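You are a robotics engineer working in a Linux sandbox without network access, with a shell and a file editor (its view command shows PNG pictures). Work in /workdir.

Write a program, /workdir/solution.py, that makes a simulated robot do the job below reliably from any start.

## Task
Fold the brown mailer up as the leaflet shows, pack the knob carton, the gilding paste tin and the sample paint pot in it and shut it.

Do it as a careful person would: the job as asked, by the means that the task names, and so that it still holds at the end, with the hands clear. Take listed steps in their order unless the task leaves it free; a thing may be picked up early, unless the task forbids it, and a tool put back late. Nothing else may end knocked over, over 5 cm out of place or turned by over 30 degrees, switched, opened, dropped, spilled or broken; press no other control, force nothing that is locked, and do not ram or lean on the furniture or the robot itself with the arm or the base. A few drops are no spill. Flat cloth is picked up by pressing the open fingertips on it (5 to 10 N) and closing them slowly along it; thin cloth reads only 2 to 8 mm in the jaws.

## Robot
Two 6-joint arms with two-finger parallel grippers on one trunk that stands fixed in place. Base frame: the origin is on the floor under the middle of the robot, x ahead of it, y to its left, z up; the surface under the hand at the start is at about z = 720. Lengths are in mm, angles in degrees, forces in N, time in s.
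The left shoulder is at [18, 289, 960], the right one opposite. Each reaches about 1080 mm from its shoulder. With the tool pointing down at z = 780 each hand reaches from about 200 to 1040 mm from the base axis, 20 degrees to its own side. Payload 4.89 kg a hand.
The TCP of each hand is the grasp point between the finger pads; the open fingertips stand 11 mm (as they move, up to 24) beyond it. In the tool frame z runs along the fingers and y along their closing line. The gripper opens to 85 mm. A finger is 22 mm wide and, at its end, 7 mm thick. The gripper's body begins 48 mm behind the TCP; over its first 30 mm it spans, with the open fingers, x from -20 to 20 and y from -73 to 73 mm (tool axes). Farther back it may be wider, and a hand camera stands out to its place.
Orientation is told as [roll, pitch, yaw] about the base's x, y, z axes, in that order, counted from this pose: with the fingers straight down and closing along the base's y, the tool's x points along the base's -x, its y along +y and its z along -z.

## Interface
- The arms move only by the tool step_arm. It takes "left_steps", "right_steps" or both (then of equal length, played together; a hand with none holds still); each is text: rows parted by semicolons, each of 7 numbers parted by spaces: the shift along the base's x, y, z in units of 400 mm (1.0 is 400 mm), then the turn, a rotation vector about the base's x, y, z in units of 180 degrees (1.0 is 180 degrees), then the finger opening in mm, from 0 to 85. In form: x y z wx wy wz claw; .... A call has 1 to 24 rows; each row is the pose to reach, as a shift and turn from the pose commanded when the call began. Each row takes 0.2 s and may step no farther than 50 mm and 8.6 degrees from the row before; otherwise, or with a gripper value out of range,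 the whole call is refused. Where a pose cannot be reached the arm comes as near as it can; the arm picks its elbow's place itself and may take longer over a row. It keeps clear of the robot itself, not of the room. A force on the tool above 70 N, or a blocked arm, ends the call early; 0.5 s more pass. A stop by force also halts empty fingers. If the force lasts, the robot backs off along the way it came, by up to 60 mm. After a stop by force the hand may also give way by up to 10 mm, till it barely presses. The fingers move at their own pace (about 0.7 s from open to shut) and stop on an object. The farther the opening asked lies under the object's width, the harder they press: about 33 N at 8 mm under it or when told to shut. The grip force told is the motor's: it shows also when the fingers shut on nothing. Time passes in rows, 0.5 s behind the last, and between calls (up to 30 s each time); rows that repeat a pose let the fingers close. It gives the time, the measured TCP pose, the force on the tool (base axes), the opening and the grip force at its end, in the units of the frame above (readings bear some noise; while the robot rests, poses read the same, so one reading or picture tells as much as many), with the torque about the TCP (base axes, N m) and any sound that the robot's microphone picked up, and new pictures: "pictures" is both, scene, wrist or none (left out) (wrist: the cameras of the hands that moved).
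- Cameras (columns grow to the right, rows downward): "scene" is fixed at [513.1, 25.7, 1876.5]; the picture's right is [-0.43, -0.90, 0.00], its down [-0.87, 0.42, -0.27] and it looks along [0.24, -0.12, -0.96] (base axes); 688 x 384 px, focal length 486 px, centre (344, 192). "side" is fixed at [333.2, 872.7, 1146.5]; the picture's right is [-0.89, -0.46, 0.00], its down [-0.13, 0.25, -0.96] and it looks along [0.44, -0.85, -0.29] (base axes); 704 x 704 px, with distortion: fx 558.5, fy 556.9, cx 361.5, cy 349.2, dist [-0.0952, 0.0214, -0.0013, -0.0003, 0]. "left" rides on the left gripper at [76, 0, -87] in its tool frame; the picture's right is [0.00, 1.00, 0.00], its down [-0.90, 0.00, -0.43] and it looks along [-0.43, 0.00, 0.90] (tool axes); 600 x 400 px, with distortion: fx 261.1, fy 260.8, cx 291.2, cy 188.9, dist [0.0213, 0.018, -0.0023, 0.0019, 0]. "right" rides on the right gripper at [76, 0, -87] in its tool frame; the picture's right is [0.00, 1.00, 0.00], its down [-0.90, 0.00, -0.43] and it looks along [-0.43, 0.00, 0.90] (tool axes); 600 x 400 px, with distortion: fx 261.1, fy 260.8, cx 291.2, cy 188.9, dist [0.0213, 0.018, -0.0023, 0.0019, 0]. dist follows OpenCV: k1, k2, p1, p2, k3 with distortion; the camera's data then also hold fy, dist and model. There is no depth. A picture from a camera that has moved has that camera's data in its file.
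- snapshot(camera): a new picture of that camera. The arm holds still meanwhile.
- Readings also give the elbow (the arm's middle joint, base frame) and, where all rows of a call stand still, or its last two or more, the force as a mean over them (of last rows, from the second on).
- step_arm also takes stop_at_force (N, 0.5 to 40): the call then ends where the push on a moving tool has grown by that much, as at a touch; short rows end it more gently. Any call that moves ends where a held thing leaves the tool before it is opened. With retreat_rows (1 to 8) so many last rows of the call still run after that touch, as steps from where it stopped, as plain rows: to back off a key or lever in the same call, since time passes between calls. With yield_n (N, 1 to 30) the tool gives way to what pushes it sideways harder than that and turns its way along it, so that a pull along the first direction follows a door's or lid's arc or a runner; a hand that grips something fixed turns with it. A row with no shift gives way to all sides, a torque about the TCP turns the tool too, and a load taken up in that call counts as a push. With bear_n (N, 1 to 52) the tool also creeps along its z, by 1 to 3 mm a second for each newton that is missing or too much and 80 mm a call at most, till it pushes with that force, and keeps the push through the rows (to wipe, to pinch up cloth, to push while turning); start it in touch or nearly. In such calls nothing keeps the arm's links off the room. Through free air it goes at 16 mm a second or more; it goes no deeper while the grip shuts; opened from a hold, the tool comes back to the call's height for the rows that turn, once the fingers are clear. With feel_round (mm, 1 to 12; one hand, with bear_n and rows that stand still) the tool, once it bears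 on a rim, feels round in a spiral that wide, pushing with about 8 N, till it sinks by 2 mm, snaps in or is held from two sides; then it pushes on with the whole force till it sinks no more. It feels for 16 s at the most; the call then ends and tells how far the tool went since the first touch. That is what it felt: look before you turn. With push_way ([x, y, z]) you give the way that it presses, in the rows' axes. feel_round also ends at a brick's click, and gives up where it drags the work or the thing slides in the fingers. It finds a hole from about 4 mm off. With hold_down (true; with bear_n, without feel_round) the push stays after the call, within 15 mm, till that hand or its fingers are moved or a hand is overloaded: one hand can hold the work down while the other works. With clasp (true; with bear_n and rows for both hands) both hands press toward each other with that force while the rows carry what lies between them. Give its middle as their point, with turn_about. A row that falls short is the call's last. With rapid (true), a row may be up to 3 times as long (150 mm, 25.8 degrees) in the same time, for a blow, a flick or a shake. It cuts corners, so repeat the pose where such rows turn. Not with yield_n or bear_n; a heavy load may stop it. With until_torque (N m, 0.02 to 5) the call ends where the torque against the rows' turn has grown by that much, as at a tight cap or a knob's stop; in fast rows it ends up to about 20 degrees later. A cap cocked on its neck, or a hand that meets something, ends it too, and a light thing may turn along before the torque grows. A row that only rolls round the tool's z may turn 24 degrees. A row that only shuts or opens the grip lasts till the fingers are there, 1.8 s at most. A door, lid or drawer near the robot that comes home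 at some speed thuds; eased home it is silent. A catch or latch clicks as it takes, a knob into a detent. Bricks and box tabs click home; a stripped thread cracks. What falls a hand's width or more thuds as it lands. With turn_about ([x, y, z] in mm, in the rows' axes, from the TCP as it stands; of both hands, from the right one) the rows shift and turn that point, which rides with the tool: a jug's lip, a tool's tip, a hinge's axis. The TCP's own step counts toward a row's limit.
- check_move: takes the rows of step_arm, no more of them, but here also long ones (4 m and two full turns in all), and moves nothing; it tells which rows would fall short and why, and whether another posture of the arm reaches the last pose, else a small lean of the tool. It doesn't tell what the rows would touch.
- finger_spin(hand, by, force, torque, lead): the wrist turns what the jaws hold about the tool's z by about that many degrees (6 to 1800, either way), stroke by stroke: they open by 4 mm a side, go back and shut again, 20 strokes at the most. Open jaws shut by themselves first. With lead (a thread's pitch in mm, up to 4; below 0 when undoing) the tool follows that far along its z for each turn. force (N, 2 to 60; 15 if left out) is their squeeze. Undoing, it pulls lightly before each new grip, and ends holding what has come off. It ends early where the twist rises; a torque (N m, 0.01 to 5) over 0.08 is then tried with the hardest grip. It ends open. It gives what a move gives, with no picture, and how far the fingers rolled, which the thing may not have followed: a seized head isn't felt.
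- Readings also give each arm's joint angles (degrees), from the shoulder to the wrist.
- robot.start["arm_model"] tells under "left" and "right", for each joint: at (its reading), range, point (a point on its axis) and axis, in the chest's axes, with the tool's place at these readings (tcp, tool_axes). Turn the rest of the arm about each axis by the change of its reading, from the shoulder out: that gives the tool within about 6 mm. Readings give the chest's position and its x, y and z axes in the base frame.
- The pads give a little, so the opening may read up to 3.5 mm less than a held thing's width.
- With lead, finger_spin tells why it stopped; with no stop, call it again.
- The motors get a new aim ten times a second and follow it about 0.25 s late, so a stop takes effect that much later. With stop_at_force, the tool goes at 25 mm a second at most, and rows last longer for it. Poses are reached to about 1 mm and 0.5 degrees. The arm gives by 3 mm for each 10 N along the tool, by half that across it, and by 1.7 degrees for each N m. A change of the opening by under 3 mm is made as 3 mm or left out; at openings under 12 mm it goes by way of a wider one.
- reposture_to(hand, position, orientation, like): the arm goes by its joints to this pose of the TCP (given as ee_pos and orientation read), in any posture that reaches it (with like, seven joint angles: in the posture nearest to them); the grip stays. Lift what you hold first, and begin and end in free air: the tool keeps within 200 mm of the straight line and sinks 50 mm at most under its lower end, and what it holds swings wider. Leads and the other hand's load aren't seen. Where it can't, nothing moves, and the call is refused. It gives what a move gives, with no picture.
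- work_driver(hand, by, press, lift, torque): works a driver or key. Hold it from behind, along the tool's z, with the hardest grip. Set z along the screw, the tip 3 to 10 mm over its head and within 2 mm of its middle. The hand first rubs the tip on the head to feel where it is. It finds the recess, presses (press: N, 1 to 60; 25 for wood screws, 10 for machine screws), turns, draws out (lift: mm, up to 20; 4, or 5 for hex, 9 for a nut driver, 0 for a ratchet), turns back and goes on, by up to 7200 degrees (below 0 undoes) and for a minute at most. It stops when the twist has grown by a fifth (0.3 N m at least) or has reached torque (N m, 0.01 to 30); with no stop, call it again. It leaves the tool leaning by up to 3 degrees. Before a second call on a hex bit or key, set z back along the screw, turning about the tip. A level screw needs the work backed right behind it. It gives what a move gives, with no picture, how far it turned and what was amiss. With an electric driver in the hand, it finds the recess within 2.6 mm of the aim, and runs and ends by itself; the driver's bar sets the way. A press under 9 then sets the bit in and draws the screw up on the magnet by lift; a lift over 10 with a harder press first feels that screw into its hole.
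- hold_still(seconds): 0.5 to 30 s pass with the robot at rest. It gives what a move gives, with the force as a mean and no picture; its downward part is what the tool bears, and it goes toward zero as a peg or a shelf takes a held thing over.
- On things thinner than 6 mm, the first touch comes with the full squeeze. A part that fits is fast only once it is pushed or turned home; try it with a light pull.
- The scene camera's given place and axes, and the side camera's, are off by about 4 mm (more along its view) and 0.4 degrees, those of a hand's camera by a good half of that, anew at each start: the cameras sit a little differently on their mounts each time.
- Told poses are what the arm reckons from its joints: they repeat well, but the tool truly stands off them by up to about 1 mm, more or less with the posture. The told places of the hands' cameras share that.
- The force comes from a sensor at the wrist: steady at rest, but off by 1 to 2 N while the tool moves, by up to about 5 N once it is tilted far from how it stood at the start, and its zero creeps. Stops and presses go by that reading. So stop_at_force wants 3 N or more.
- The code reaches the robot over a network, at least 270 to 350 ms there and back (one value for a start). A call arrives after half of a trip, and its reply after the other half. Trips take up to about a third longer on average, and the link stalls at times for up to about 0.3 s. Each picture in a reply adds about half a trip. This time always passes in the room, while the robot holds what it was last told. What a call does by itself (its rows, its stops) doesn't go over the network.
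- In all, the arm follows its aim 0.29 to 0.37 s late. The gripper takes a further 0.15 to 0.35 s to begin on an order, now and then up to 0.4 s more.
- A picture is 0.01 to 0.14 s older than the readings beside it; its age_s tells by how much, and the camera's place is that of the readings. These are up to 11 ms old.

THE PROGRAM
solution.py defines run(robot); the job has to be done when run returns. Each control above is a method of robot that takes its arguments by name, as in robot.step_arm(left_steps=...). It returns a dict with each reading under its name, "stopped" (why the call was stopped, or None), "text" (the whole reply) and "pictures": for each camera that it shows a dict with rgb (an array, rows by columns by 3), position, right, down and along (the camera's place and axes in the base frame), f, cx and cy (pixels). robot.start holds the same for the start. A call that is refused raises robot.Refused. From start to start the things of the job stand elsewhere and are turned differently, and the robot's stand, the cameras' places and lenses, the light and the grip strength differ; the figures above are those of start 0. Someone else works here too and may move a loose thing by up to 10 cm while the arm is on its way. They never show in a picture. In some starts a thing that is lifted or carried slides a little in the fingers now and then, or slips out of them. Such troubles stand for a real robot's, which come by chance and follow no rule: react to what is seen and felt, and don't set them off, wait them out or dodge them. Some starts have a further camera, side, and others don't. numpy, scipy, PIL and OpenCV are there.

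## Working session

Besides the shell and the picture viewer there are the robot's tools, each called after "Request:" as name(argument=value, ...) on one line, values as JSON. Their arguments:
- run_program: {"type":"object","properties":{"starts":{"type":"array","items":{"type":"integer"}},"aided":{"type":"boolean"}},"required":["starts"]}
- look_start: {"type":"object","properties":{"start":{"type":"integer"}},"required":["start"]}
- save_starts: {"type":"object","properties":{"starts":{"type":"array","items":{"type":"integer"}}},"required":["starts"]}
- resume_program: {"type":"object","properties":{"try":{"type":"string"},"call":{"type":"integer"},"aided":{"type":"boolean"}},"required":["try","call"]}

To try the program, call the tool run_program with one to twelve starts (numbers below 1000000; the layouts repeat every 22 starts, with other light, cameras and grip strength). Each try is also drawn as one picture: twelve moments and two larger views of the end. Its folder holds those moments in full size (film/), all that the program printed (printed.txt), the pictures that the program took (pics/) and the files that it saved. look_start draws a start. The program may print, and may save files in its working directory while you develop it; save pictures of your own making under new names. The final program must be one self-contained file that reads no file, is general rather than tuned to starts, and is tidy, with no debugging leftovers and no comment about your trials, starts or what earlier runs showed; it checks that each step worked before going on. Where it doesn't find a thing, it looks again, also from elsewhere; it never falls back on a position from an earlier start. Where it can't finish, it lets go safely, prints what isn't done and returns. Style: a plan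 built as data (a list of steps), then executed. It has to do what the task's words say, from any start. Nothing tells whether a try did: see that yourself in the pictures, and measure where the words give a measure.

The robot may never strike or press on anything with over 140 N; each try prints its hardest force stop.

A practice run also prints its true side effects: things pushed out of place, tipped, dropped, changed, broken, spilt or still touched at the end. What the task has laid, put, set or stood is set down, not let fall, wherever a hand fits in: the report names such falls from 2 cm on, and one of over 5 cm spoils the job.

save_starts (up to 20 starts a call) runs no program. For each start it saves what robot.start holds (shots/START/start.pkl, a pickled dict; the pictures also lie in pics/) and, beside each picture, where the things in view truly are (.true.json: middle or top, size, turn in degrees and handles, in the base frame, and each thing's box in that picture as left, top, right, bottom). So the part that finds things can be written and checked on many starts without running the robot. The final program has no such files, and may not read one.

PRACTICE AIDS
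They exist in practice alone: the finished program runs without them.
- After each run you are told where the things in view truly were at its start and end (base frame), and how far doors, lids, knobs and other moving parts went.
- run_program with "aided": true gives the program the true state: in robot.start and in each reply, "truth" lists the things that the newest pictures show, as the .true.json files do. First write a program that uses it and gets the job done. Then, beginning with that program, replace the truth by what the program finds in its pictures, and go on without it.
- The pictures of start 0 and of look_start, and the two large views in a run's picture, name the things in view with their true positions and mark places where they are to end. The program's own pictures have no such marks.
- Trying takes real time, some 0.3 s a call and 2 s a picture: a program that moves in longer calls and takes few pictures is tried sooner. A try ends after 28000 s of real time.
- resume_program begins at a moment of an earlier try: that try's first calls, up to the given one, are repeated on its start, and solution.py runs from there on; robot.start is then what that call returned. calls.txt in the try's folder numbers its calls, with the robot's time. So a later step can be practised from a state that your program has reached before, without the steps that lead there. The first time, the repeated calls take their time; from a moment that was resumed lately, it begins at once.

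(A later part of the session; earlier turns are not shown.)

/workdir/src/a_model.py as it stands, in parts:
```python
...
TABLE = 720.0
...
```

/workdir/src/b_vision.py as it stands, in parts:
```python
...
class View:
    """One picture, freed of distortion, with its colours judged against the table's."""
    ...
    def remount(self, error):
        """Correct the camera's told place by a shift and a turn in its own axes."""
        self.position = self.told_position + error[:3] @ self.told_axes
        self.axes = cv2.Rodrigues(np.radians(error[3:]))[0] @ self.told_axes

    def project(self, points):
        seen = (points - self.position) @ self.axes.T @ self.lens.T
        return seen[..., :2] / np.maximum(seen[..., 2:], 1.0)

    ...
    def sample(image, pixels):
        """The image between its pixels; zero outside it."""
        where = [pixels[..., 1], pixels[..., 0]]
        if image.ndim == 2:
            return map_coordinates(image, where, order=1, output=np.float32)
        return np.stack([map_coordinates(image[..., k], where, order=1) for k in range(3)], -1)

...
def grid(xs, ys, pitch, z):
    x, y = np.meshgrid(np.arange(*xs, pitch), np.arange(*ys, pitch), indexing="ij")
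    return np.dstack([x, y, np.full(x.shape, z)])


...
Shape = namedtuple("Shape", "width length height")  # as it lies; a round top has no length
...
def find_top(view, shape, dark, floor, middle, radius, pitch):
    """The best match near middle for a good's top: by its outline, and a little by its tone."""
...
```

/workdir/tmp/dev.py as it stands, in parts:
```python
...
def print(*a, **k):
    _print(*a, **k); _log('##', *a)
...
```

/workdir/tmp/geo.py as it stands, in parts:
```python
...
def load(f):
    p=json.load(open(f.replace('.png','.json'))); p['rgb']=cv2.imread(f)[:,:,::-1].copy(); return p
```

View /workdir/tmp/m.png

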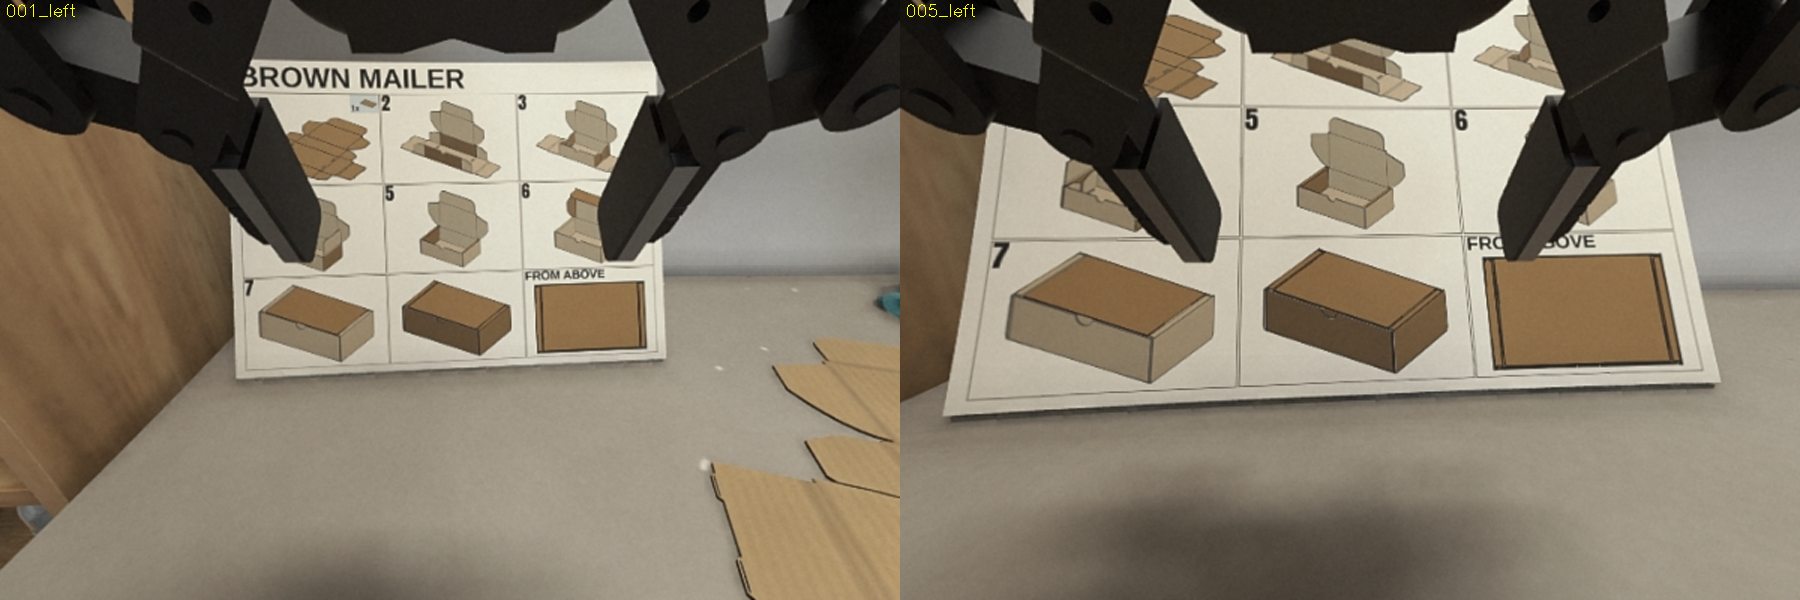

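```bash
cd /workdir && python3 - <<'EOF'
import cv2,numpy as np
ims=[]
for n in ('002','003','006','007'):
    im=cv2.imread(f'runs/003_start0/pics/{n}_left.png')[::-1,::-1]
    ims.append(cv2.resize(im,None,fx=1.4,fy=1.4,interpolation=cv2.INTER_CUBIC))
cv2.imwrite('tmp/m.png',np.vstack([np.hstack(ims[:2]),np.hstack(ims[2:])]))
EOF
```

```text
(no output)
```

View /workdir/tmp/m.png

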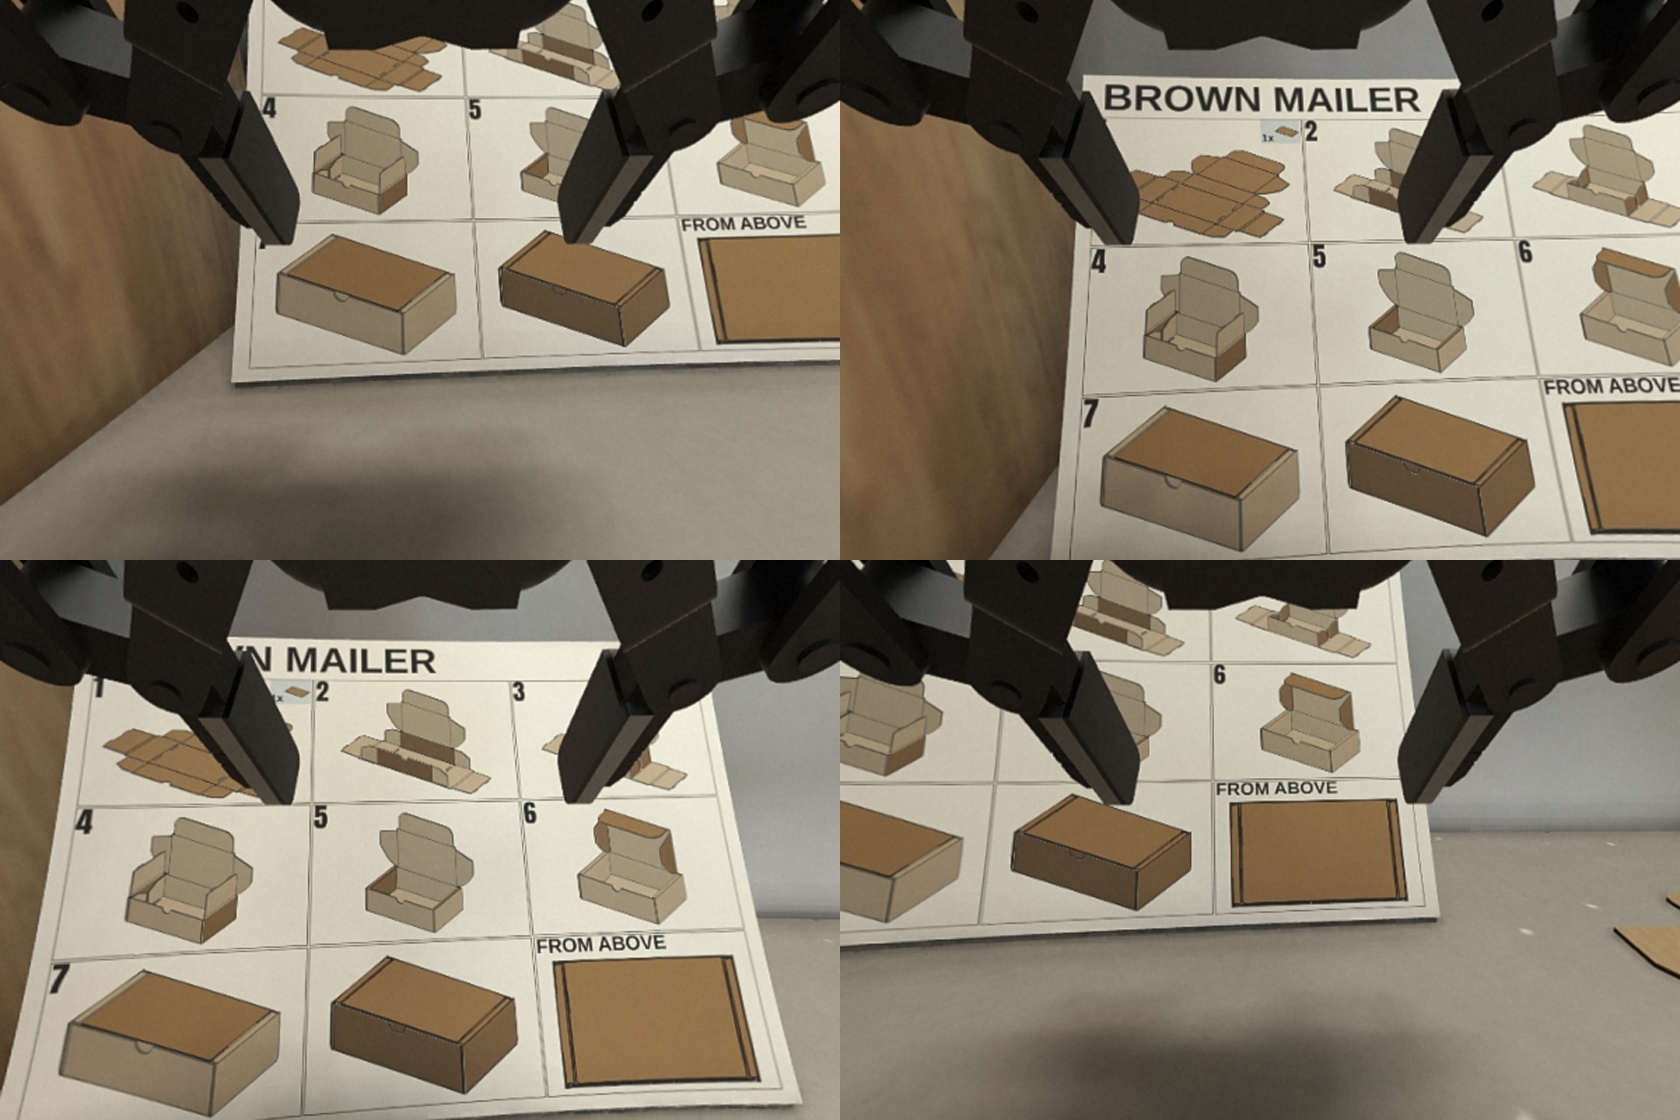

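```bash
cd /workdir && for s in 0 7 14; do echo "== $s"; sed -n '/STEP fold the front/,/STEP start the back/p' runs/052_start$s/log.txt | cut -c1-110 | sed -n 5,10p; sed -n '/STEP raise the right/,/STEP raise the left/p' runs/052_start$s/log.txt | sed 's/|.*rbe=8.//' | cut -c1-110 | sed -n 8,9p;  sed -n '/STEP raise the left/,$p' runs/052_start$s/log.txt | sed 's/|.*lbe=8.//' | cut -c1-110 | sed -n 8,10p; done; grep -h "LOOK look\|TRUE" runs/052_start{7,14}/log.txt | cut -c1-150 | sed -n '5,16p;33,44p'; cat tmp/panel.py | head -70
```

```text
== 0
30 t64/94 l [-11.8  33.5  24.6] F[ 4. 10. 30.] w0.0/27  | [0.1 1.4] 0.3 
31 t68/101 r [  25.2 -134.6   31. ] F[-0. -1.  1.] w0.0/27  | [-0.1  1.2] 0.1 
32 t69/104 r [  25.6 -134.7   23.9] F[ 1. -1. -0.] w0.0/26  4 (right hand): the force on the tool changed by a
33 t72/109 r [  25.2 -125.    23.9] F[ -0. -15.   2.] w0.0/23  | [-0.1  1.2] 0.1 
34 t73/114 r [  25.2 -124.8   24. ] F[ -1. -19.   3.] w0.0/22  | [-0.1  1.2] 0.1 
35 t78/124 r [  25.3 -109.6   63.1] F[  1. -19.   9.] w0.0/22  | [-0.1  1.4] 0.3 fw=43
104 t262/455 r [2.256e+02 1.000e-01 2.410e+01] F[14. -4.  0.] w0.0/23  
105 t267/470 r [201.    0.3  71.7] F[ 7. -4.  7.] w0.0/23   rwt=9 riw=48
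120 t306/552 l [-2.252e+02  1.000e-01  2.390e+01] F[-10.  -1.   0.] w0.0/24   rfe=86 rbe=84 row=38
121 t311/569 l [-200.7   -0.3   69.2] F[-3.  1.  1.] w0.0/23   lwt=14 liw=42 rfe=86 rbe=84 row=38
122 t314/575 l [-210.4    0.6   85.1] F[ 1.  0. -0.] w0.0/26   liw=17 rfe=86 rbe=84 row=38
== 7
37 t74/101 l [-11.9  32.9  25. ] F[ 0.  9. 31.] w0.0/24  | [-0.6 -0.6] -0.0 
38 t77/107 r [  24.1 -133.9   31. ] F[-0.  1.  0.] w0.0/24  | [-0.6 -0.6] -0.0 
39 t79/110 r [  25.3 -134.    23.9] F[0. 0. 1.] w0.0/25  4 (right hand): the force on the tool changed by as m
40 t81/114 r [  25.  -126.3   24.4] F[ -0. -20.   6.] w0.0/20  | [-0.6 -0.6] -0.0 
41 t86/124 r [  24.9 -111.5   62.9] F[  2. -18.  10.] w0.0/20  | [-0.6 -0.6] -0.0 fw=42
42 t87/127 r [  24.6 -119.8   76.2] F[ 0.  0. -0.] w0.0/24  | [-0.6 -0.6] -0.0 fw=17
110 t261/434 r [ 2.257e+02 -2.000e-01  2.410e+01] F[13. -0.  1.] w0.0/20  
111 t266/448 r [2.01e+02 1.00e-01 7.20e+01] F[ 7. -2.  8.] w0.0/20   rwt=9 riw=48
126 t304/523 l [-225.5    0.5   24. ] F[-13.  -0.   2.] w0.0/20   rfe=84 rbe=84 row=37
127 t310/540 l [-200.     0.2   69.6] F[-4.  1.  1.] w0.0/20   lwt=14 liw=44 rfe=84 rbe=84 row=37
128 t311/544 l [-2.099e+02  2.000e-01  8.560e+01] F[-1. -0. -0.] w0.0/25   liw=18 rfe=84 rbe=84 row=37
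== 14
29 t58/90 l [-11.7  33.2  25.3] F[ 1.  9. 30.] w0.0/30  | [-0.3 -0.4] -0.2 
30 t61/97 r [  25.3 -133.7   31.4] F[-0.  1.  1.] w0.0/30  | [-0.3 -0.4] -0.2 
31 t63/100 r [  25.7 -134.6   24.3] F[0. 0. 0.] w0.0/30  4 (right hand): the force on the tool changed by as m
32 t65/105 r [  25.2 -126.    24.4] F[  0. -15.   4.] w0.0/30  | [-0.3 -0.8] -0.2 
33 t70/116 r [  25.5 -111.2   63.3] F[  1. -17.  10.] w0.0/30  | [-0.3 -0.4] -0.2 fw=42
34 t71/118 r [  24.5 -120.4   76.4] F[-0.  1. -0.] w0.0/29  | [-0.3 -0.8] -0.2 fw=17
102 t247/451 r [225.9  -0.3  24.5] F[12. -1.  2.] w0.0/30  
103 t253/467 r [201.4  -0.3  72. ] F[ 6. -3.  8.] w0.0/30   rwt=10 riw=46
118 t290/553 l [-225.5   -0.4   24.5] F[-11.  -1.   1.] w0.0/30   rfe=85 rbe=84 row=38
119 t296/570 l [-200.8    0.5   69.6] F[-3. -0.  1.] w0.0/30   lwt=14 liw=42 rfe=85 rbe=84 row=38
120 t297/574 l [-2.094e+02 -1.000e-01  8.620e+01] F[-0.  0. -0.] w0.0/30   liw=17 rfe=85 rbe=84 row=38
   TRUE err [0.6 0.6] 0.05 
   LOOK look c51 [539.    4.7] -90.1 share 0.88 fw=74
   TRUE err [0.6 0.4] 0.23 fw=71
   LOOK look c65 [541.2   5.5] -89.8 share 0.87 fw=73 bw=27
   TRUE err [0.3 0.4] 0.17 fw=71 bw=26
   LOOK look c76 [542.9   6.8] -88.7 share 0.89 fw=73 bw=66
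   TRUE err [0.1 0.2] 0.3 fw=71 bw=64
   LOOK look c90 [543.5   7.2] -88.6 share 0.91 fw=66 bw=59 rfe=100 rbe=86
   TRUE err [0.1 0.7] 0.28 fw=65 rfe=84
   LOOK look c104 [543.3   6.9] -88.5 share 0.91 fw=67 bw=58 lfe=96 lbe=86 rfe=99 rbe=87
   TRUE err [0.  0.5] 0.46 fw=66 lfe=86 lbe=84 rfe=84
   LOOK look c120 [542.6   7. ] -88.7 share 0.90 fw=67 bw=58 lfe=96 lbe=86 rfe=98 rbe=86 row=37 rwt=11 riw=12
   TRUE err [0.1 0.8] 0.02 fw=71 bw=25
   LOOK look c68 [554.9  -2.8] -88.0 share 0.90 fw=72 bw=66
   TRUE err [0.5 0.6] 0.2 fw=71 bw=64
   LOOK look c82 [555.4  -2.6] -88.0 share 0.90 fw=65 bw=60 rfe=95 rbe=85
   TRUE err [0.5 1.2] 0.04 fw=65 rfe=85
   LOOK look c96 [555.   -2.9] -88.0 share 0.90 fw=67 bw=59 lfe=95 lbe=87 rfe=94 rbe=86
   TRUE err [0.2 0.7] -0.07 fw=65 lfe=85 lbe=84 rfe=85
   LOOK look c112 [553.9  -2.8] -88.0 share 0.91 fw=66 bw=59 lfe=96 lbe=87 rfe=94 rbe=85 row=37 rwt=11 riw=11
   TRUE err [-0.2  0.3] -0.22 fw=65 lfe=85 lbe=84 rfe=85
   LOOK look c126 [553.7  -3.5] -88.0 share 0.91 fw=67 bw=59 lfe=97 lbe=86 lwt=6 liw=11 rfe=94 rbe=86 row=36 rwt=12 riw=13
   TRUE err [0.4 0.5] 0.02 fw=65 lfe=85 lbe=84 liw=17 rfe=85
   LOOK look c141 [553.2  -3.1] -88.0 share 0.92 fw=66 bw=59 lfe=96 lbe=87 lwt=6 liw=11 rfe=93 rbe=86 row=36 rwt=12 riw=13
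import numpy as np, cv2
from kin import hand_pts, rv2m
def mir(P): return [(-u,v) for u,v in P]
def sym(P): return P+mir(P)[::-1]
EAR=[(55.5,0),(54,27),(41,51),(5,51),(3,49),(3,0)]
PAN={'base':(None,None,None,sym([(93.3,-56.5),(93.3,56.5)])),
 'fw':('base',(0,-56.5),(0,-1),sym([(90,-56.5),(90,-114),(10,-114),(7,-107),(1,-104)])),
 'bw':('base',(0,56.5),(0,1),sym([(90,56.5),(90,114.7)])),
 'l':('bw',(0,114.7),(0,1),sym([(81.7,114.7),(81.7,224.4)])),
 'tf':('l',(0,224.4),(0,1),sym([(76.5,224.4),(76.5,260),(72,270.6),(61.5,275)]))}
for s,k in((1,'r'),(-1,'l')):
    m=(lambda P:P) if s>0 else mir
    PAN[k+'fe']=('fw',(90*s,0),(s,0),m([(90+e,-56.5-h) for h,e in EAR]))
    PAN[k+'be']=('bw',(90*s,0),(s,0),m([(90+e,56.5+h) for h,e in EAR]))
    PAN[k+'ow']=('base',(93.3*s,0),(s,0),m([(93.3,-58),(151.3,-58),(151.3,58),(93.3,58)]))
    PAN[k+'wt']=(k+'ow',(151.3*s,0),(s,0),m([(151.3,-54),(158,-54),(158,54),(151.3,54)]))
    PAN[k+'iw']=(k+'wt',(158*s,0),(s,0),m([(158,-54),(213.5,-51),(213.5,51),(158,54)]))
    PAN[k+'lw']=('l',(81.7*s,0),(s,0),m([(81.7,116),(100,123),(115,138),(127,158),(130,170),(130,199),(88,214),(81.7,220)]))
def poses(A):
    T={}
    for n,(par,p,e,poly) in PAN.items():
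        if par is None: T[n]=(np.eye(3),np.zeros(3)); continue
        R,t=T[par]; Q=rv2m(np.cross([*e,0],[0,0,1.])*np.radians(A.get(n,0))); p=np.array([*p,1.5])
        T[n]=(R@Q,R@(p-Q@p)+t)
    return T
def polys(A):
    return {n:np.c_[np.array(PAN[n][3]),np.full(len(PAN[n][3]),1.5)]@R.T+t for n,(R,t) in poses(A).items()}
def dist(S,A):
    out={}
    for n,(R,t) in poses(A).items():
        L=(S[:,:3]-t)@R; P=np.array(PAN[n][3],np.float32)
        d=pdist(L[:,:2],P)
        D=np.hypot(d,np.maximum(np.abs(L[:,2]-1.5)-1.5,0))-S[:,3]; i=D.argmin(); out[n]=(D[i],i)
    return out
def spheres(B,p,R,g):
    H=hand_pts(g); return np.c_[B.inv(p+H[:,:3]@R.T),H[:,3]],H
def report(B,p,R,g,A,lim=8):
    S,H=spheres(B,p,R,g); r={n:(round(d,1),tuple(int(x) for x in H[i,:3])) for n,(d,i) in dist(S,A).items() if d<lim}
    i=(S[:,2]-S[:,3]).argmin()
    if S[i,2]-S[i,3]<lim: r['table']=(round(S[i,2]-S[i,3],1),tuple(int(x) for x in H[i,:3]))
    return ' '.join('%s %.1f %s'%(n,*x) for n,x in r.items())
def draw(B,hands,A,view,sc=1.4,W=520,Hh=440):
    az,el=np.radians(view); f=np.array([np.cos(el)*np.sin(az),np.cos(el)*np.cos(az),-np.sin(el)]); r=np.array([np.cos(az),-np.sin(az),0]); d=np.cross(f,r)
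    im=np.full((Hh,W,3),235,np.uint8); it=[]
    pr=lambda P:np.stack([(P-[0,20,70])@r*sc+W/2,(P-[0,20,70])@d*sc+Hh/2],-1)
    for n,P in polys(A).items(): it.append((P.mean(0)@f+(1000 if P[:,2].max()<3 else 0),'p',pr(P)))
    for k,(p,R,g) in enumerate(hands):
        for s in spheres(B,p,R,g)[0]: it.append((s[:3]@f,k,(pr(s[:3]),s[3]*sc)))
    for _,k,x in sorted(it,key=lambda a:-a[0]):
        if k=='p':
            o=im.copy(); cv2.fillPoly(o,[x.astype(np.int32)],(110,160,200)); im=cv2.addWeighted(o,.7,im,.3,0); cv2.polylines(im,[x.astype(np.int32)],True,(20,50,90),1,cv2.LINE_AA)
        else: cv2.circle(im,tuple(int(a) for a in x[0]),int(x[1]),[(160,60,60),(60,130,60)][k],1,cv2.LINE_AA)
    return im

def pdist(X,P):
    a=P[None]; e=np.roll(P,-1,0)[None]-a; w=X[:,None]-a
    t=np.clip((w*e).sum(-1)/np.maximum((e*e).sum(-1),1e-9),0,1); d=np.linalg.norm(w-t[...,None]*e,axis=-1).min(1)
    y0=a[...,1]; y1=y0+e[...,1]; Y=X[:,1:2]
    c=((y0>Y)!=(y1>Y))&(X[:,:1]<a[...,0]+(Y-y0)/np.where(e[...,1]==0,1e-9,e[...,1])*e[...,0])
    return np.where(c.sum(1)%2==1,0,d)
def gap(S1,S2): return (np.linalg.norm(S1[:,None,:3]-S2[None,:,:3],axis=2)-S1[:,None,3]-S2[None,:,3]).min()
def arm(B,p,R,g):
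    H=np.vstack([hand_pts(g),[(0,0,-215,42),(0,0,-242,45),(0,0,-270,42)]]); return np.c_[B.inv(p+H[:,:3]@R.T),H[:,3]]
```

```bash
cd /workdir && for r in 046 047 048 049; do echo "=== $r"; head -3 runs/${r}_start0/calls.txt | cut -c1-150; [ $r = 046 -o $r = 047 ] && sed -n '/^def run/,$p' runs/${r}_start0/solution.py | cut -c1-220 | head -14; cut -c1-130 runs/${r}_start0/printed.txt | head -24; done 2>&1; sed -n 1,12p tmp/prim.py; tail -3 runs/052_start3/calls.txt | cut -c1-200
```

```text
=== 046
1 3.7 s step_arm
2 5.5 s step_arm
3 9.8 s step_arm
def run(robot):
    b=Bot(robot); b.grip={'left':0,'right':0}
    B=Frame((541,3),-90.2)
    b.go(right=[(b.cmd['right'][0]+[0,0,50],),top_pose(B,1,75,45),top_pose(B,1,0,45)],left=[wing_pose(B,-1,90,-30,45,r=110),wing_pose(B,-1,*WING[0])],free=True)
    b.go(right=[(None,None,0)]); print(b.last['right_gripper_width'],b.F('right'),end=''); angs_(b)
    F0=b.F('left')
    for w in WING[1:]:
        p=wing_pose(B,-1,*w); b.go(left=[p,p],v=10); print(w,np.round((b.F('left')-F0)@B.R),b.last['left_gripper_width'],now(b,'left lid wing'),now(b,'lid'),tf(b).get('brown mailer',{}).get('yaw'))
    p=wing_pose(B,-1,-33,4.5,6,ask=0); b.go(left=[p]*5); print(np.round((b.F('left')-F0)@B.R),b.last['left_gripper_width'],b.last['left_grasp_force'],now(b,'left lid wing'))
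    b.snap('left','scene'); angs_(b)
    b.go(left=[wing_pose(B,-1,-33,15,30)]*4); angs_(b)
    b.go(left=[wing_pose(B,-1,-20,28,50),wing_pose(B,-1,40,28,50)],v=15); angs_(b)
    b.hold(5); b.snap('scene'); angs_(b)
2.7 [-1.2  1.4 -0.7]    ([542.0, 3.0], -90.0, 0) bw=89 lbe=90 lfe=90 liw=89 llw=-1 low=90 lwt=90 rwt=93 tf=1
(34, -5, 45) [0. 2. 1.] 44.9 13.6 -0.4 -90.0
(29, 10, 45) [-1.  3.  1.] 45.2 32.6 -1.3 -89.0
(19, 21, 45) [-3.  1.  1.] 45.6 55.3 -1.4 -90.0
(8, 27, 45) [-2.  1.  1.] 45.6 80.2 -1.4 -90.0
(-2, 29, 45) [-2.  0.  1.] 46.1 102.5 -1.4 -90.0
(-14, 28, 45) [-1. -1.  1.] 45.2 123.9 -1.1 -90.0
(-24, 21, 40) [-1. -1. -0.] 40.5 142.8 -0.1 -90.0
(-31, 12, 30) [-1. -1. -0.] 30.8 160.1 0.4 -90.0
(-33, 8, 14) [ 0. -1.  0.] 13.9 166.2 1.1 -90.0
[ 0. -0. -1.] 8.0 33.2 172.0
    ([543.0, 2.0], -90.0, 0) bw=90 fw=89 lbe=90 lfe=90 liw=89 llw=172 low=90 lwt=90
    ([544.0, 2.0], -90.0, 0) bw=90 fw=89 lbe=90 lfe=90 liw=89 llw=157 low=90 lwt=90 tf=1
    ([544.0, 2.0], -90.0, 0) bw=90 lbe=90 lfe=90 liw=89 llw=100 low=90 lwt=90 rwt=93
    ([544.0, 2.0], -90.0, 0) bw=90 lbe=90 lfe=90 liw=89 llw=100 low=90 lwt=90 rwt=93
=== 047
1 3.7 s step_arm
2 5.5 s step_arm
3 9.8 s step_arm
def run(robot):
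    b=Bot(robot); b.grip={'left':50,'right':0}
    B=Frame((543,2.5),-90.2)
    b.go(left=[wing_pose(B,-1,*w) for w in WING[5:]]+[wing_pose(B,-1,-33,4.5,6,ask=0)]*4,v=12)
    b.go(right=[(None,None,45)]); b.go(right=[top_pose(B,1,75,45),wing_pose(B,1,60,-30,45,r=170),wing_pose(B,1,*WING[0])],free=True)
    F0=b.F('right')
    for W in (WING[1:3],WING[3:6],WING[6:]):
        b.go(right=[wing_pose(B,1,*w) for w in W]+[(None,)],v=10); show(b,B,'right',F0,W[-1])
    b.go(right=[wing_pose(B,1,-20,28,50),wing_pose(B,1,40,28,50)],v=15); show(b,B,'right',F0,'off')
    b.go(right=[wing_pose(B,1,60,-10,40,r=190),corner(B,0,75,-28,40,u=20),corner(B,0,*TUCK[0])],free=True); F0=b.F('right')
    for W in (TUCK[1:3],TUCK[3:5],TUCK[5:]):
        b.go(right=[corner(B,0,*w) for w in W]+[(None,)],v=10); show(b,B,'right',F0,W[-1])
    b.go(right=[corner(B,0,-11,28,31)]*3); show(b,B,'right',F0,'grip')
    b.go(left=[wing_pose(B,-1,-33,15,30)]*4); b.go(left=[wing_pose(B,-1,-20,28,50),wing_pose(B,-1,40,28,50)],v=15); show(b,B,'right',F0,'left off')
(29, 10, 45) [2. 3. 0.] 44.9 172.0 34.4 -0.4 -0.1 [544.0, 3.0] -91.0 
(-2, 29, 45) [3. 1. 0.] 45.6 172.0 104.8 -0.5 -0.1 [545.0, 3.0] -90.0 
(-33, 8, 14) [ 2.  1. -0.] 14.8 172.0 164.3 -0.5 -0.1 [546.0, 1.0] -89.0 
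off [-0. -0.  1.] 49.6 172.0 87.2 -0.5 -0.1 [546.0, 0.0] -88.0 
(29, 10, 40) [0. 3. 4.] 40.5 172.0 87.2 1.3 23.5 [547.0, 1.0] -89.0 
(8, 27, 40) [-2.  2.  4.] 43.2 172.0 87.2 1.2 42.2 [547.0, 0.0] -89.0 
(-11, 28, 40) [ 1. -7. 13.] 47.3 172.0 87.2 -0.9 59.7 [547.0, 0.0] -89.0 
grip [1. 5. 5.] 37.2 172.0 87.2 1.2 56.8 [547.0, 0.0] -89.0 
left off [ 0. -1.  6.] 37.2 103.5 87.2 2.1 55.4 [547.0, 0.0] -89.0 
held [ 0. -1.  5.] 34.9 103.5 87.2 3.1 50.8 [547.0, 0.0] -89.0 
[ 0.4  0.4 21.5] [542.7, 115.8, 793.5]
30 [ 3. -3.  7.] 35.5 103.4 87.1 29.6 50.5 [548.0, 0.0] -88.0 
58 [3. 1. 2.] 35.5 103.3 88.4 69.3 31.4 [558.0, 0.0] -89.0 
65 [ 2. -0.  1.] 36.4 103.3 88.6 77.7 31.4 [561.0, 0.0] -89.0 
69 [ 3. -0.  1.] 36.0 103.3 88.7 80.8 31.4 [562.0, 0.0] -89.0 
(72, 82, 44, 20) [1. 0. 0.] 44.4 103.3 88.6 76.5 31.4 [562.0, 0.0] -89.0 
(80, 85, 44, 0) [ 0. -0.  1.] 44.4 103.3 88.6 78.1 29.8 [562.0, 0.0] -89.0 
(86, 85, 44, -8) [-1. -1.  2.] 44.4 103.3 88.7 83.6 29.8 [562.0, 0.0] -89.0 
(89, 92, 20, -8) [-0. -1.  1.] 20.1 103.3 88.8 86.4 29.7 [562.0, 0.0] -89.0 
(90, 100, 0, 0) [ 1. -1.  2.] 0.0 103.2 88.8 86.0 29.6 [563.0, -1.0] -89.0 
press [ 1. -1.  3.] 0.0 103.2 88.8 87.0 28.9 [563.0, -1.0] -89.0 
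[ -5.15126596 -42.61824092  85.8       ]
up [-0. -1. -0.] 0.0 103.2 87.9 53.3 28.9 [563.0, -1.0] -89.0 
end [-1. -1. -0.] 0.0 103.2 87.9 53.3 28.9 [563.0, -1.0] -89.0 
=== 048
1 3.7 s step_arm
2 5.5 s step_arm
3 9.8 s step_arm
(35, -15, 40) [ 0.  1. -0.] 39.6 172.0 87.2 -0.4 1.0 [547.0, 0.0] -88.0 
(34, -5, 40) [-0.  2.  1.] 39.3 172.0 87.2 0.7 9.1 [547.0, 0.0] -88.0 
(29, 10, 40) [0. 3. 3.] 40.8 172.0 87.2 1.3 17.4 [547.0, 0.0] -88.0 
(19, 21, 40) [0. 3. 6.] 42.0 172.0 87.2 1.3 29.9 [547.0, 0.0] -88.0 
(8, 27, 40) [0. 1. 5.] 42.8 172.0 87.2 1.3 40.0 [547.0, 0.0] -88.0 
=== 049
1 3.7 s step_arm
2 5.5 s step_arm
3 9.8 s step_arm
tuck [-0.  2.  6.] 0.0 172.0 87.2 1.6 101.8 [546.0, 1.0] -89.0 
left off [-0. -0. -0.] 44.4 103.6 87.1 -0.3 51.9 [556.0, -3.0] -92.0 
frame [555.4  -3. ] -92.12
on [ 0. -1.  5.] 36.7 103.5 87.1 3.7 90.6 [555.0, -3.0] -92.0 
(30, -6, 29) [-0. -1.  5.] 32.0 103.4 87.1 30.8 100.2 [556.0, -3.0] -92.0 
(58,) [ 2. -2.  3.] 35.5 103.3 88.0 56.8 105.6 [559.0, -3.0] -92.0 
(65,) [ 2. -3.  2.] 36.0 103.3 88.2 62.5 106.0 [559.0, -3.0] -92.0 
(69,) [ 4. -3.  4.] 36.7 103.3 88.3 66.3 105.6 [560.0, -3.0] -92.0 
(72, 82, 44, 20) [1. 1. 0.] 44.4 103.3 88.4 69.3 102.9 [557.0, -3.0] -92.0 
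(80, 85, 44, 0) [-0.  0.  1.] 44.4 103.3 88.6 77.6 99.5 [554.0, -3.0] -92.0 
(86, 85, 44, -8) [-0. -1.  2.] 44.4 103.3 88.7 84.0 95.1 [553.0, -3.0] -92.0 
(89, 92, 20, -8) [-1.  0.  3.] 20.4 103.2 88.8 87.3 92.2 [549.0, -3.0] -92.0 
(90, 100, 0, 0) [ 1. -1.  0.] 0.0 103.2 88.9 88.9 90.7 [549.0, -3.0] -92.0 
press [ 4. -5. 20.] 0.0 103.2 88.9 91.5 88.0 [549.0, -3.0] -92.0 
[ -4.52299788 -42.69663324  80.2       ]
up [-0. -1. -0.] 0.0 103.2 88.9 91.5 88.0 [549.0, -3.0] -92.0 
end [-1. -1. -0.] 0.0 103.2 88.9 91.5 None [549.0, -3.0] -92.0 
UP=np.array([0,0,1.])
def lean(du,dv):
    """tool z for a hand whose body leans du degrees toward +u and dv toward +v"""
    return unit([-np.tan(np.radians(du)),-np.tan(np.radians(dv)),-1])
def tilted(az,t,xaz):
    """tool axes (blank frame): camera toward azimuth xaz when upright, body tilted t deg toward azimuth az"""
    return rot((-sind(az),cosd(az),0),t)@axes((0,0,-1),(cosd(xaz),sind(xaz),0))
def at(B,p,R,off=(0,0,23.5),g=None):
    R=B.R@R; return (B.p(p)-R@np.array(off,float),R,g)
def get(b,cams=('scene',)):
    T=b.truth(cams); return T
def tf(b):
220 581.1 s step_arm
221 583.1 s step_arm
222 585.1 s step_arm
```

```bash
cd /workdir && cat > tmp/v3.py <<'EOF'
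import sys,pickle,time,glob; sys.path.insert(0,'tmp')
from geo import load
exec(open('src/a_model.py').read()+open('src/b_vision.py').read())
S={'gilding paste tin':(Shape(43,None,21),True),'knob carton':(Shape(34,60,28),False),'sample paint pot':(Shape(40,None,33),False)}
rows=[]
for d in sorted(glob.glob('runs/051_*')):
    g=pickle.load(open(d+'/goods.pkl','rb')); F=sorted(glob.glob(d+'/pics/*right.png'))[-4:]; T=g['vantage'][1]; row=[]
    for f,o,n in[(F[0],0,'gilding paste tin')]+[(f,70,n) for n,f in zip(S,F[1:])]:
        v=View(load(f),o); v.remount(g['mount']); c=T[n]['centre']; sh=S[n][0]
        P=grid((c[0]-45,c[0]+45),(c[1]-45,c[1]+45),0.33,TABLE+9+sh.height)
        im=v.sample(v.rgb,v.project(P)).clip(0,255).astype(np.uint8)[:,:,::-1].copy()
        s=find_top(v,*S[n],9,c,50,1); q=((s.place[:2]-c[:2]+45)/0.33)[::-1]
        cv2.circle(im,(136,136),3,(0,255,0),-1); cv2.circle(im,tuple(int(x) for x in q),2,(0,0,255),-1)
        row.append(im)
    rows.append(np.hstack(row))
    if d.endswith('t1'): print({n:(T[n]['centre'],T[n].get('size')) for n in S})
cv2.imwrite('tmp/m.png',np.vstack(rows))
EOF
python3 tmp/v3.py
```

```text
{'gilding paste tin': ([732.0, -458.0, 739.0], [43.0, 43.0, 21.0]), 'knob carton': ([723.0, -374.0, 743.0], [34.0, 60.0, 28.0]), 'sample paint pot': ([742.0, -543.0, 745.0], [40.0, 40.0, 33.0])}
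```

View /workdir/tmp/m.png

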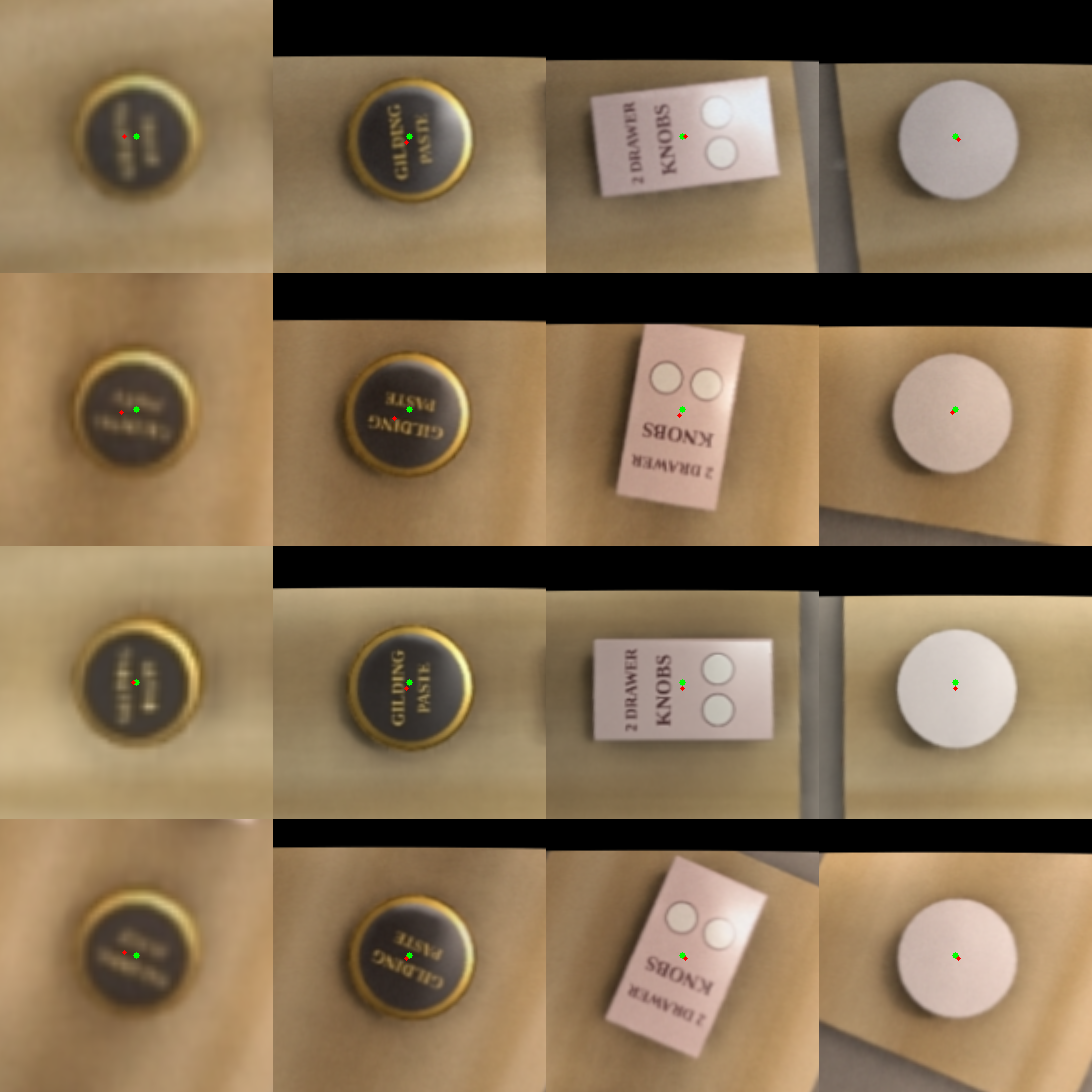

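```bash
cd /workdir && for w in 34 35 36; do sed "s/Shape(43,None,21)/Shape($w,None,21)/" tmp/v2.py | sed -n '1,17p' > tmp/v2b.py; echo W $w; python3 tmp/v2b.py | grep -o "tin [0-9.]* \[[^]]*\]\|absent \['[0-9.]*" | tr '\n' ' '; echo; done; sed -n 1,40p tmp/dry2.py; sed -n 90,110p tmp/kin.py
```

```text
W 34
tin 1.21 [2. 0.] tin 1.03 [2. 0.] absent ['0.66 tin 1.21 [ 3. -1.] tin 1.12 [ 2. -1.] absent ['0.71 tin 1.23 [2. 0.] tin 1.18 [2. 0.] absent ['0.38 tin 1.21 [ 2. -1.] tin 1.10 [1. 1.] absent ['0.71 
W 35
tin 1.20 [2. 0.] tin 1.02 [1. 0.] absent ['0.63 tin 1.21 [ 3. -1.] tin 1.11 [ 2. -1.] absent ['0.73 tin 1.23 [2. 0.] tin 1.17 [2. 0.] absent ['0.37 tin 1.21 [ 2. -1.] tin 1.09 [1. 1.] absent ['0.69 
W 36
tin 1.19 [2. 0.] tin 0.98 [1. 2.] absent ['0.63 tin 1.20 [ 3. -1.] tin 1.04 [ 2. -1.] absent ['0.75 tin 1.23 [2. 0.] tin 1.12 [2. 0.] absent ['0.37 tin 1.21 [ 2. -1.] tin 1.01 [1. 0.] absent ['0.68 
import sys,glob; sys.path.insert(0,'tmp')
from kin import *
import panel
from c1 import truth
src=''.join(open(f).read() for f in sorted(glob.glob('src/[a-p]_*.py')))
G={}; exec(src,G)
G['require']=lambda c,m:None
Job,Mailer,Pose=G['Job'],G['Mailer'],G['Pose']
class M2(Mock):
    def step_arm(s,**k):
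        r=Mock.step_arm(s,**k); return r
def positioning(i):
    m=M2(i); t=truth(i)['brown mailer']; job=Job(m); state=[Mailer(*t['centre'][:2],t['yaw'])]
    def find(job):
        job.mailer=state[0]; job.arms.frame=G['STATION']
        job.arms.travel({-1:[G['shifted'](G['parked'](-1),(-40,0,60))]})
        job.arms.travel({1:[Pose(G['STATION'].local(job.mailer.point(0,45))+(0,-30,330),G['upright'](),0)]})
    drag0,turn0=G['drag_blank'],G['turn_blank']
    def drag(arms,mailer,shift):
        drag0(arms,mailer,shift); state[0]=mailer.changed((G['STATION'].axes@shift)[:2]); print(' drag',end='')
    def turn(arms,mailer,angle):
        R0_=m.cmd['right'][1]; n0=len(m.log); turn0(arms,mailer,angle)
        P=[l[1]['right'][0] for l in m.log[n0:] if l[1]['right'][0][0][2]<746]
        d=Rot.from_matrix(P[-1][1]@P[0][1].T).as_rotvec(degrees=True)[2]
        N=mailer.changed(spin=d); state[0]=N.changed((mailer.point(0,45)-N.point(0,45))[:2]); print(' turn %.0f'%d,end='')
    G.update(find_blank=find,drag_blank=drag,turn_blank=turn)
    print(i,t['yaw'],end=':'); G['lay_square'](job); G.update(drag_blank=drag0,turn_blank=turn0); print(' t=%.0f'%m.t)
    return m,job
if __name__=='__main__':
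    for i in range(22): m,job=positioning(i)
            for h in rows:
                z=(S[h][:,2]-S[h][:,3]).min()
                if z<719: w[h+' low']=min(w.get(h+' low',999),round(z))
            s.log.append((s.n,{h:(s.cmd[h],s.g[h],s.k[h].q.copy()) for h in s.k}))
        if w: print('!!! call',s.n,w)
        s.t+=n*.2+.9
        return s.reply()
```

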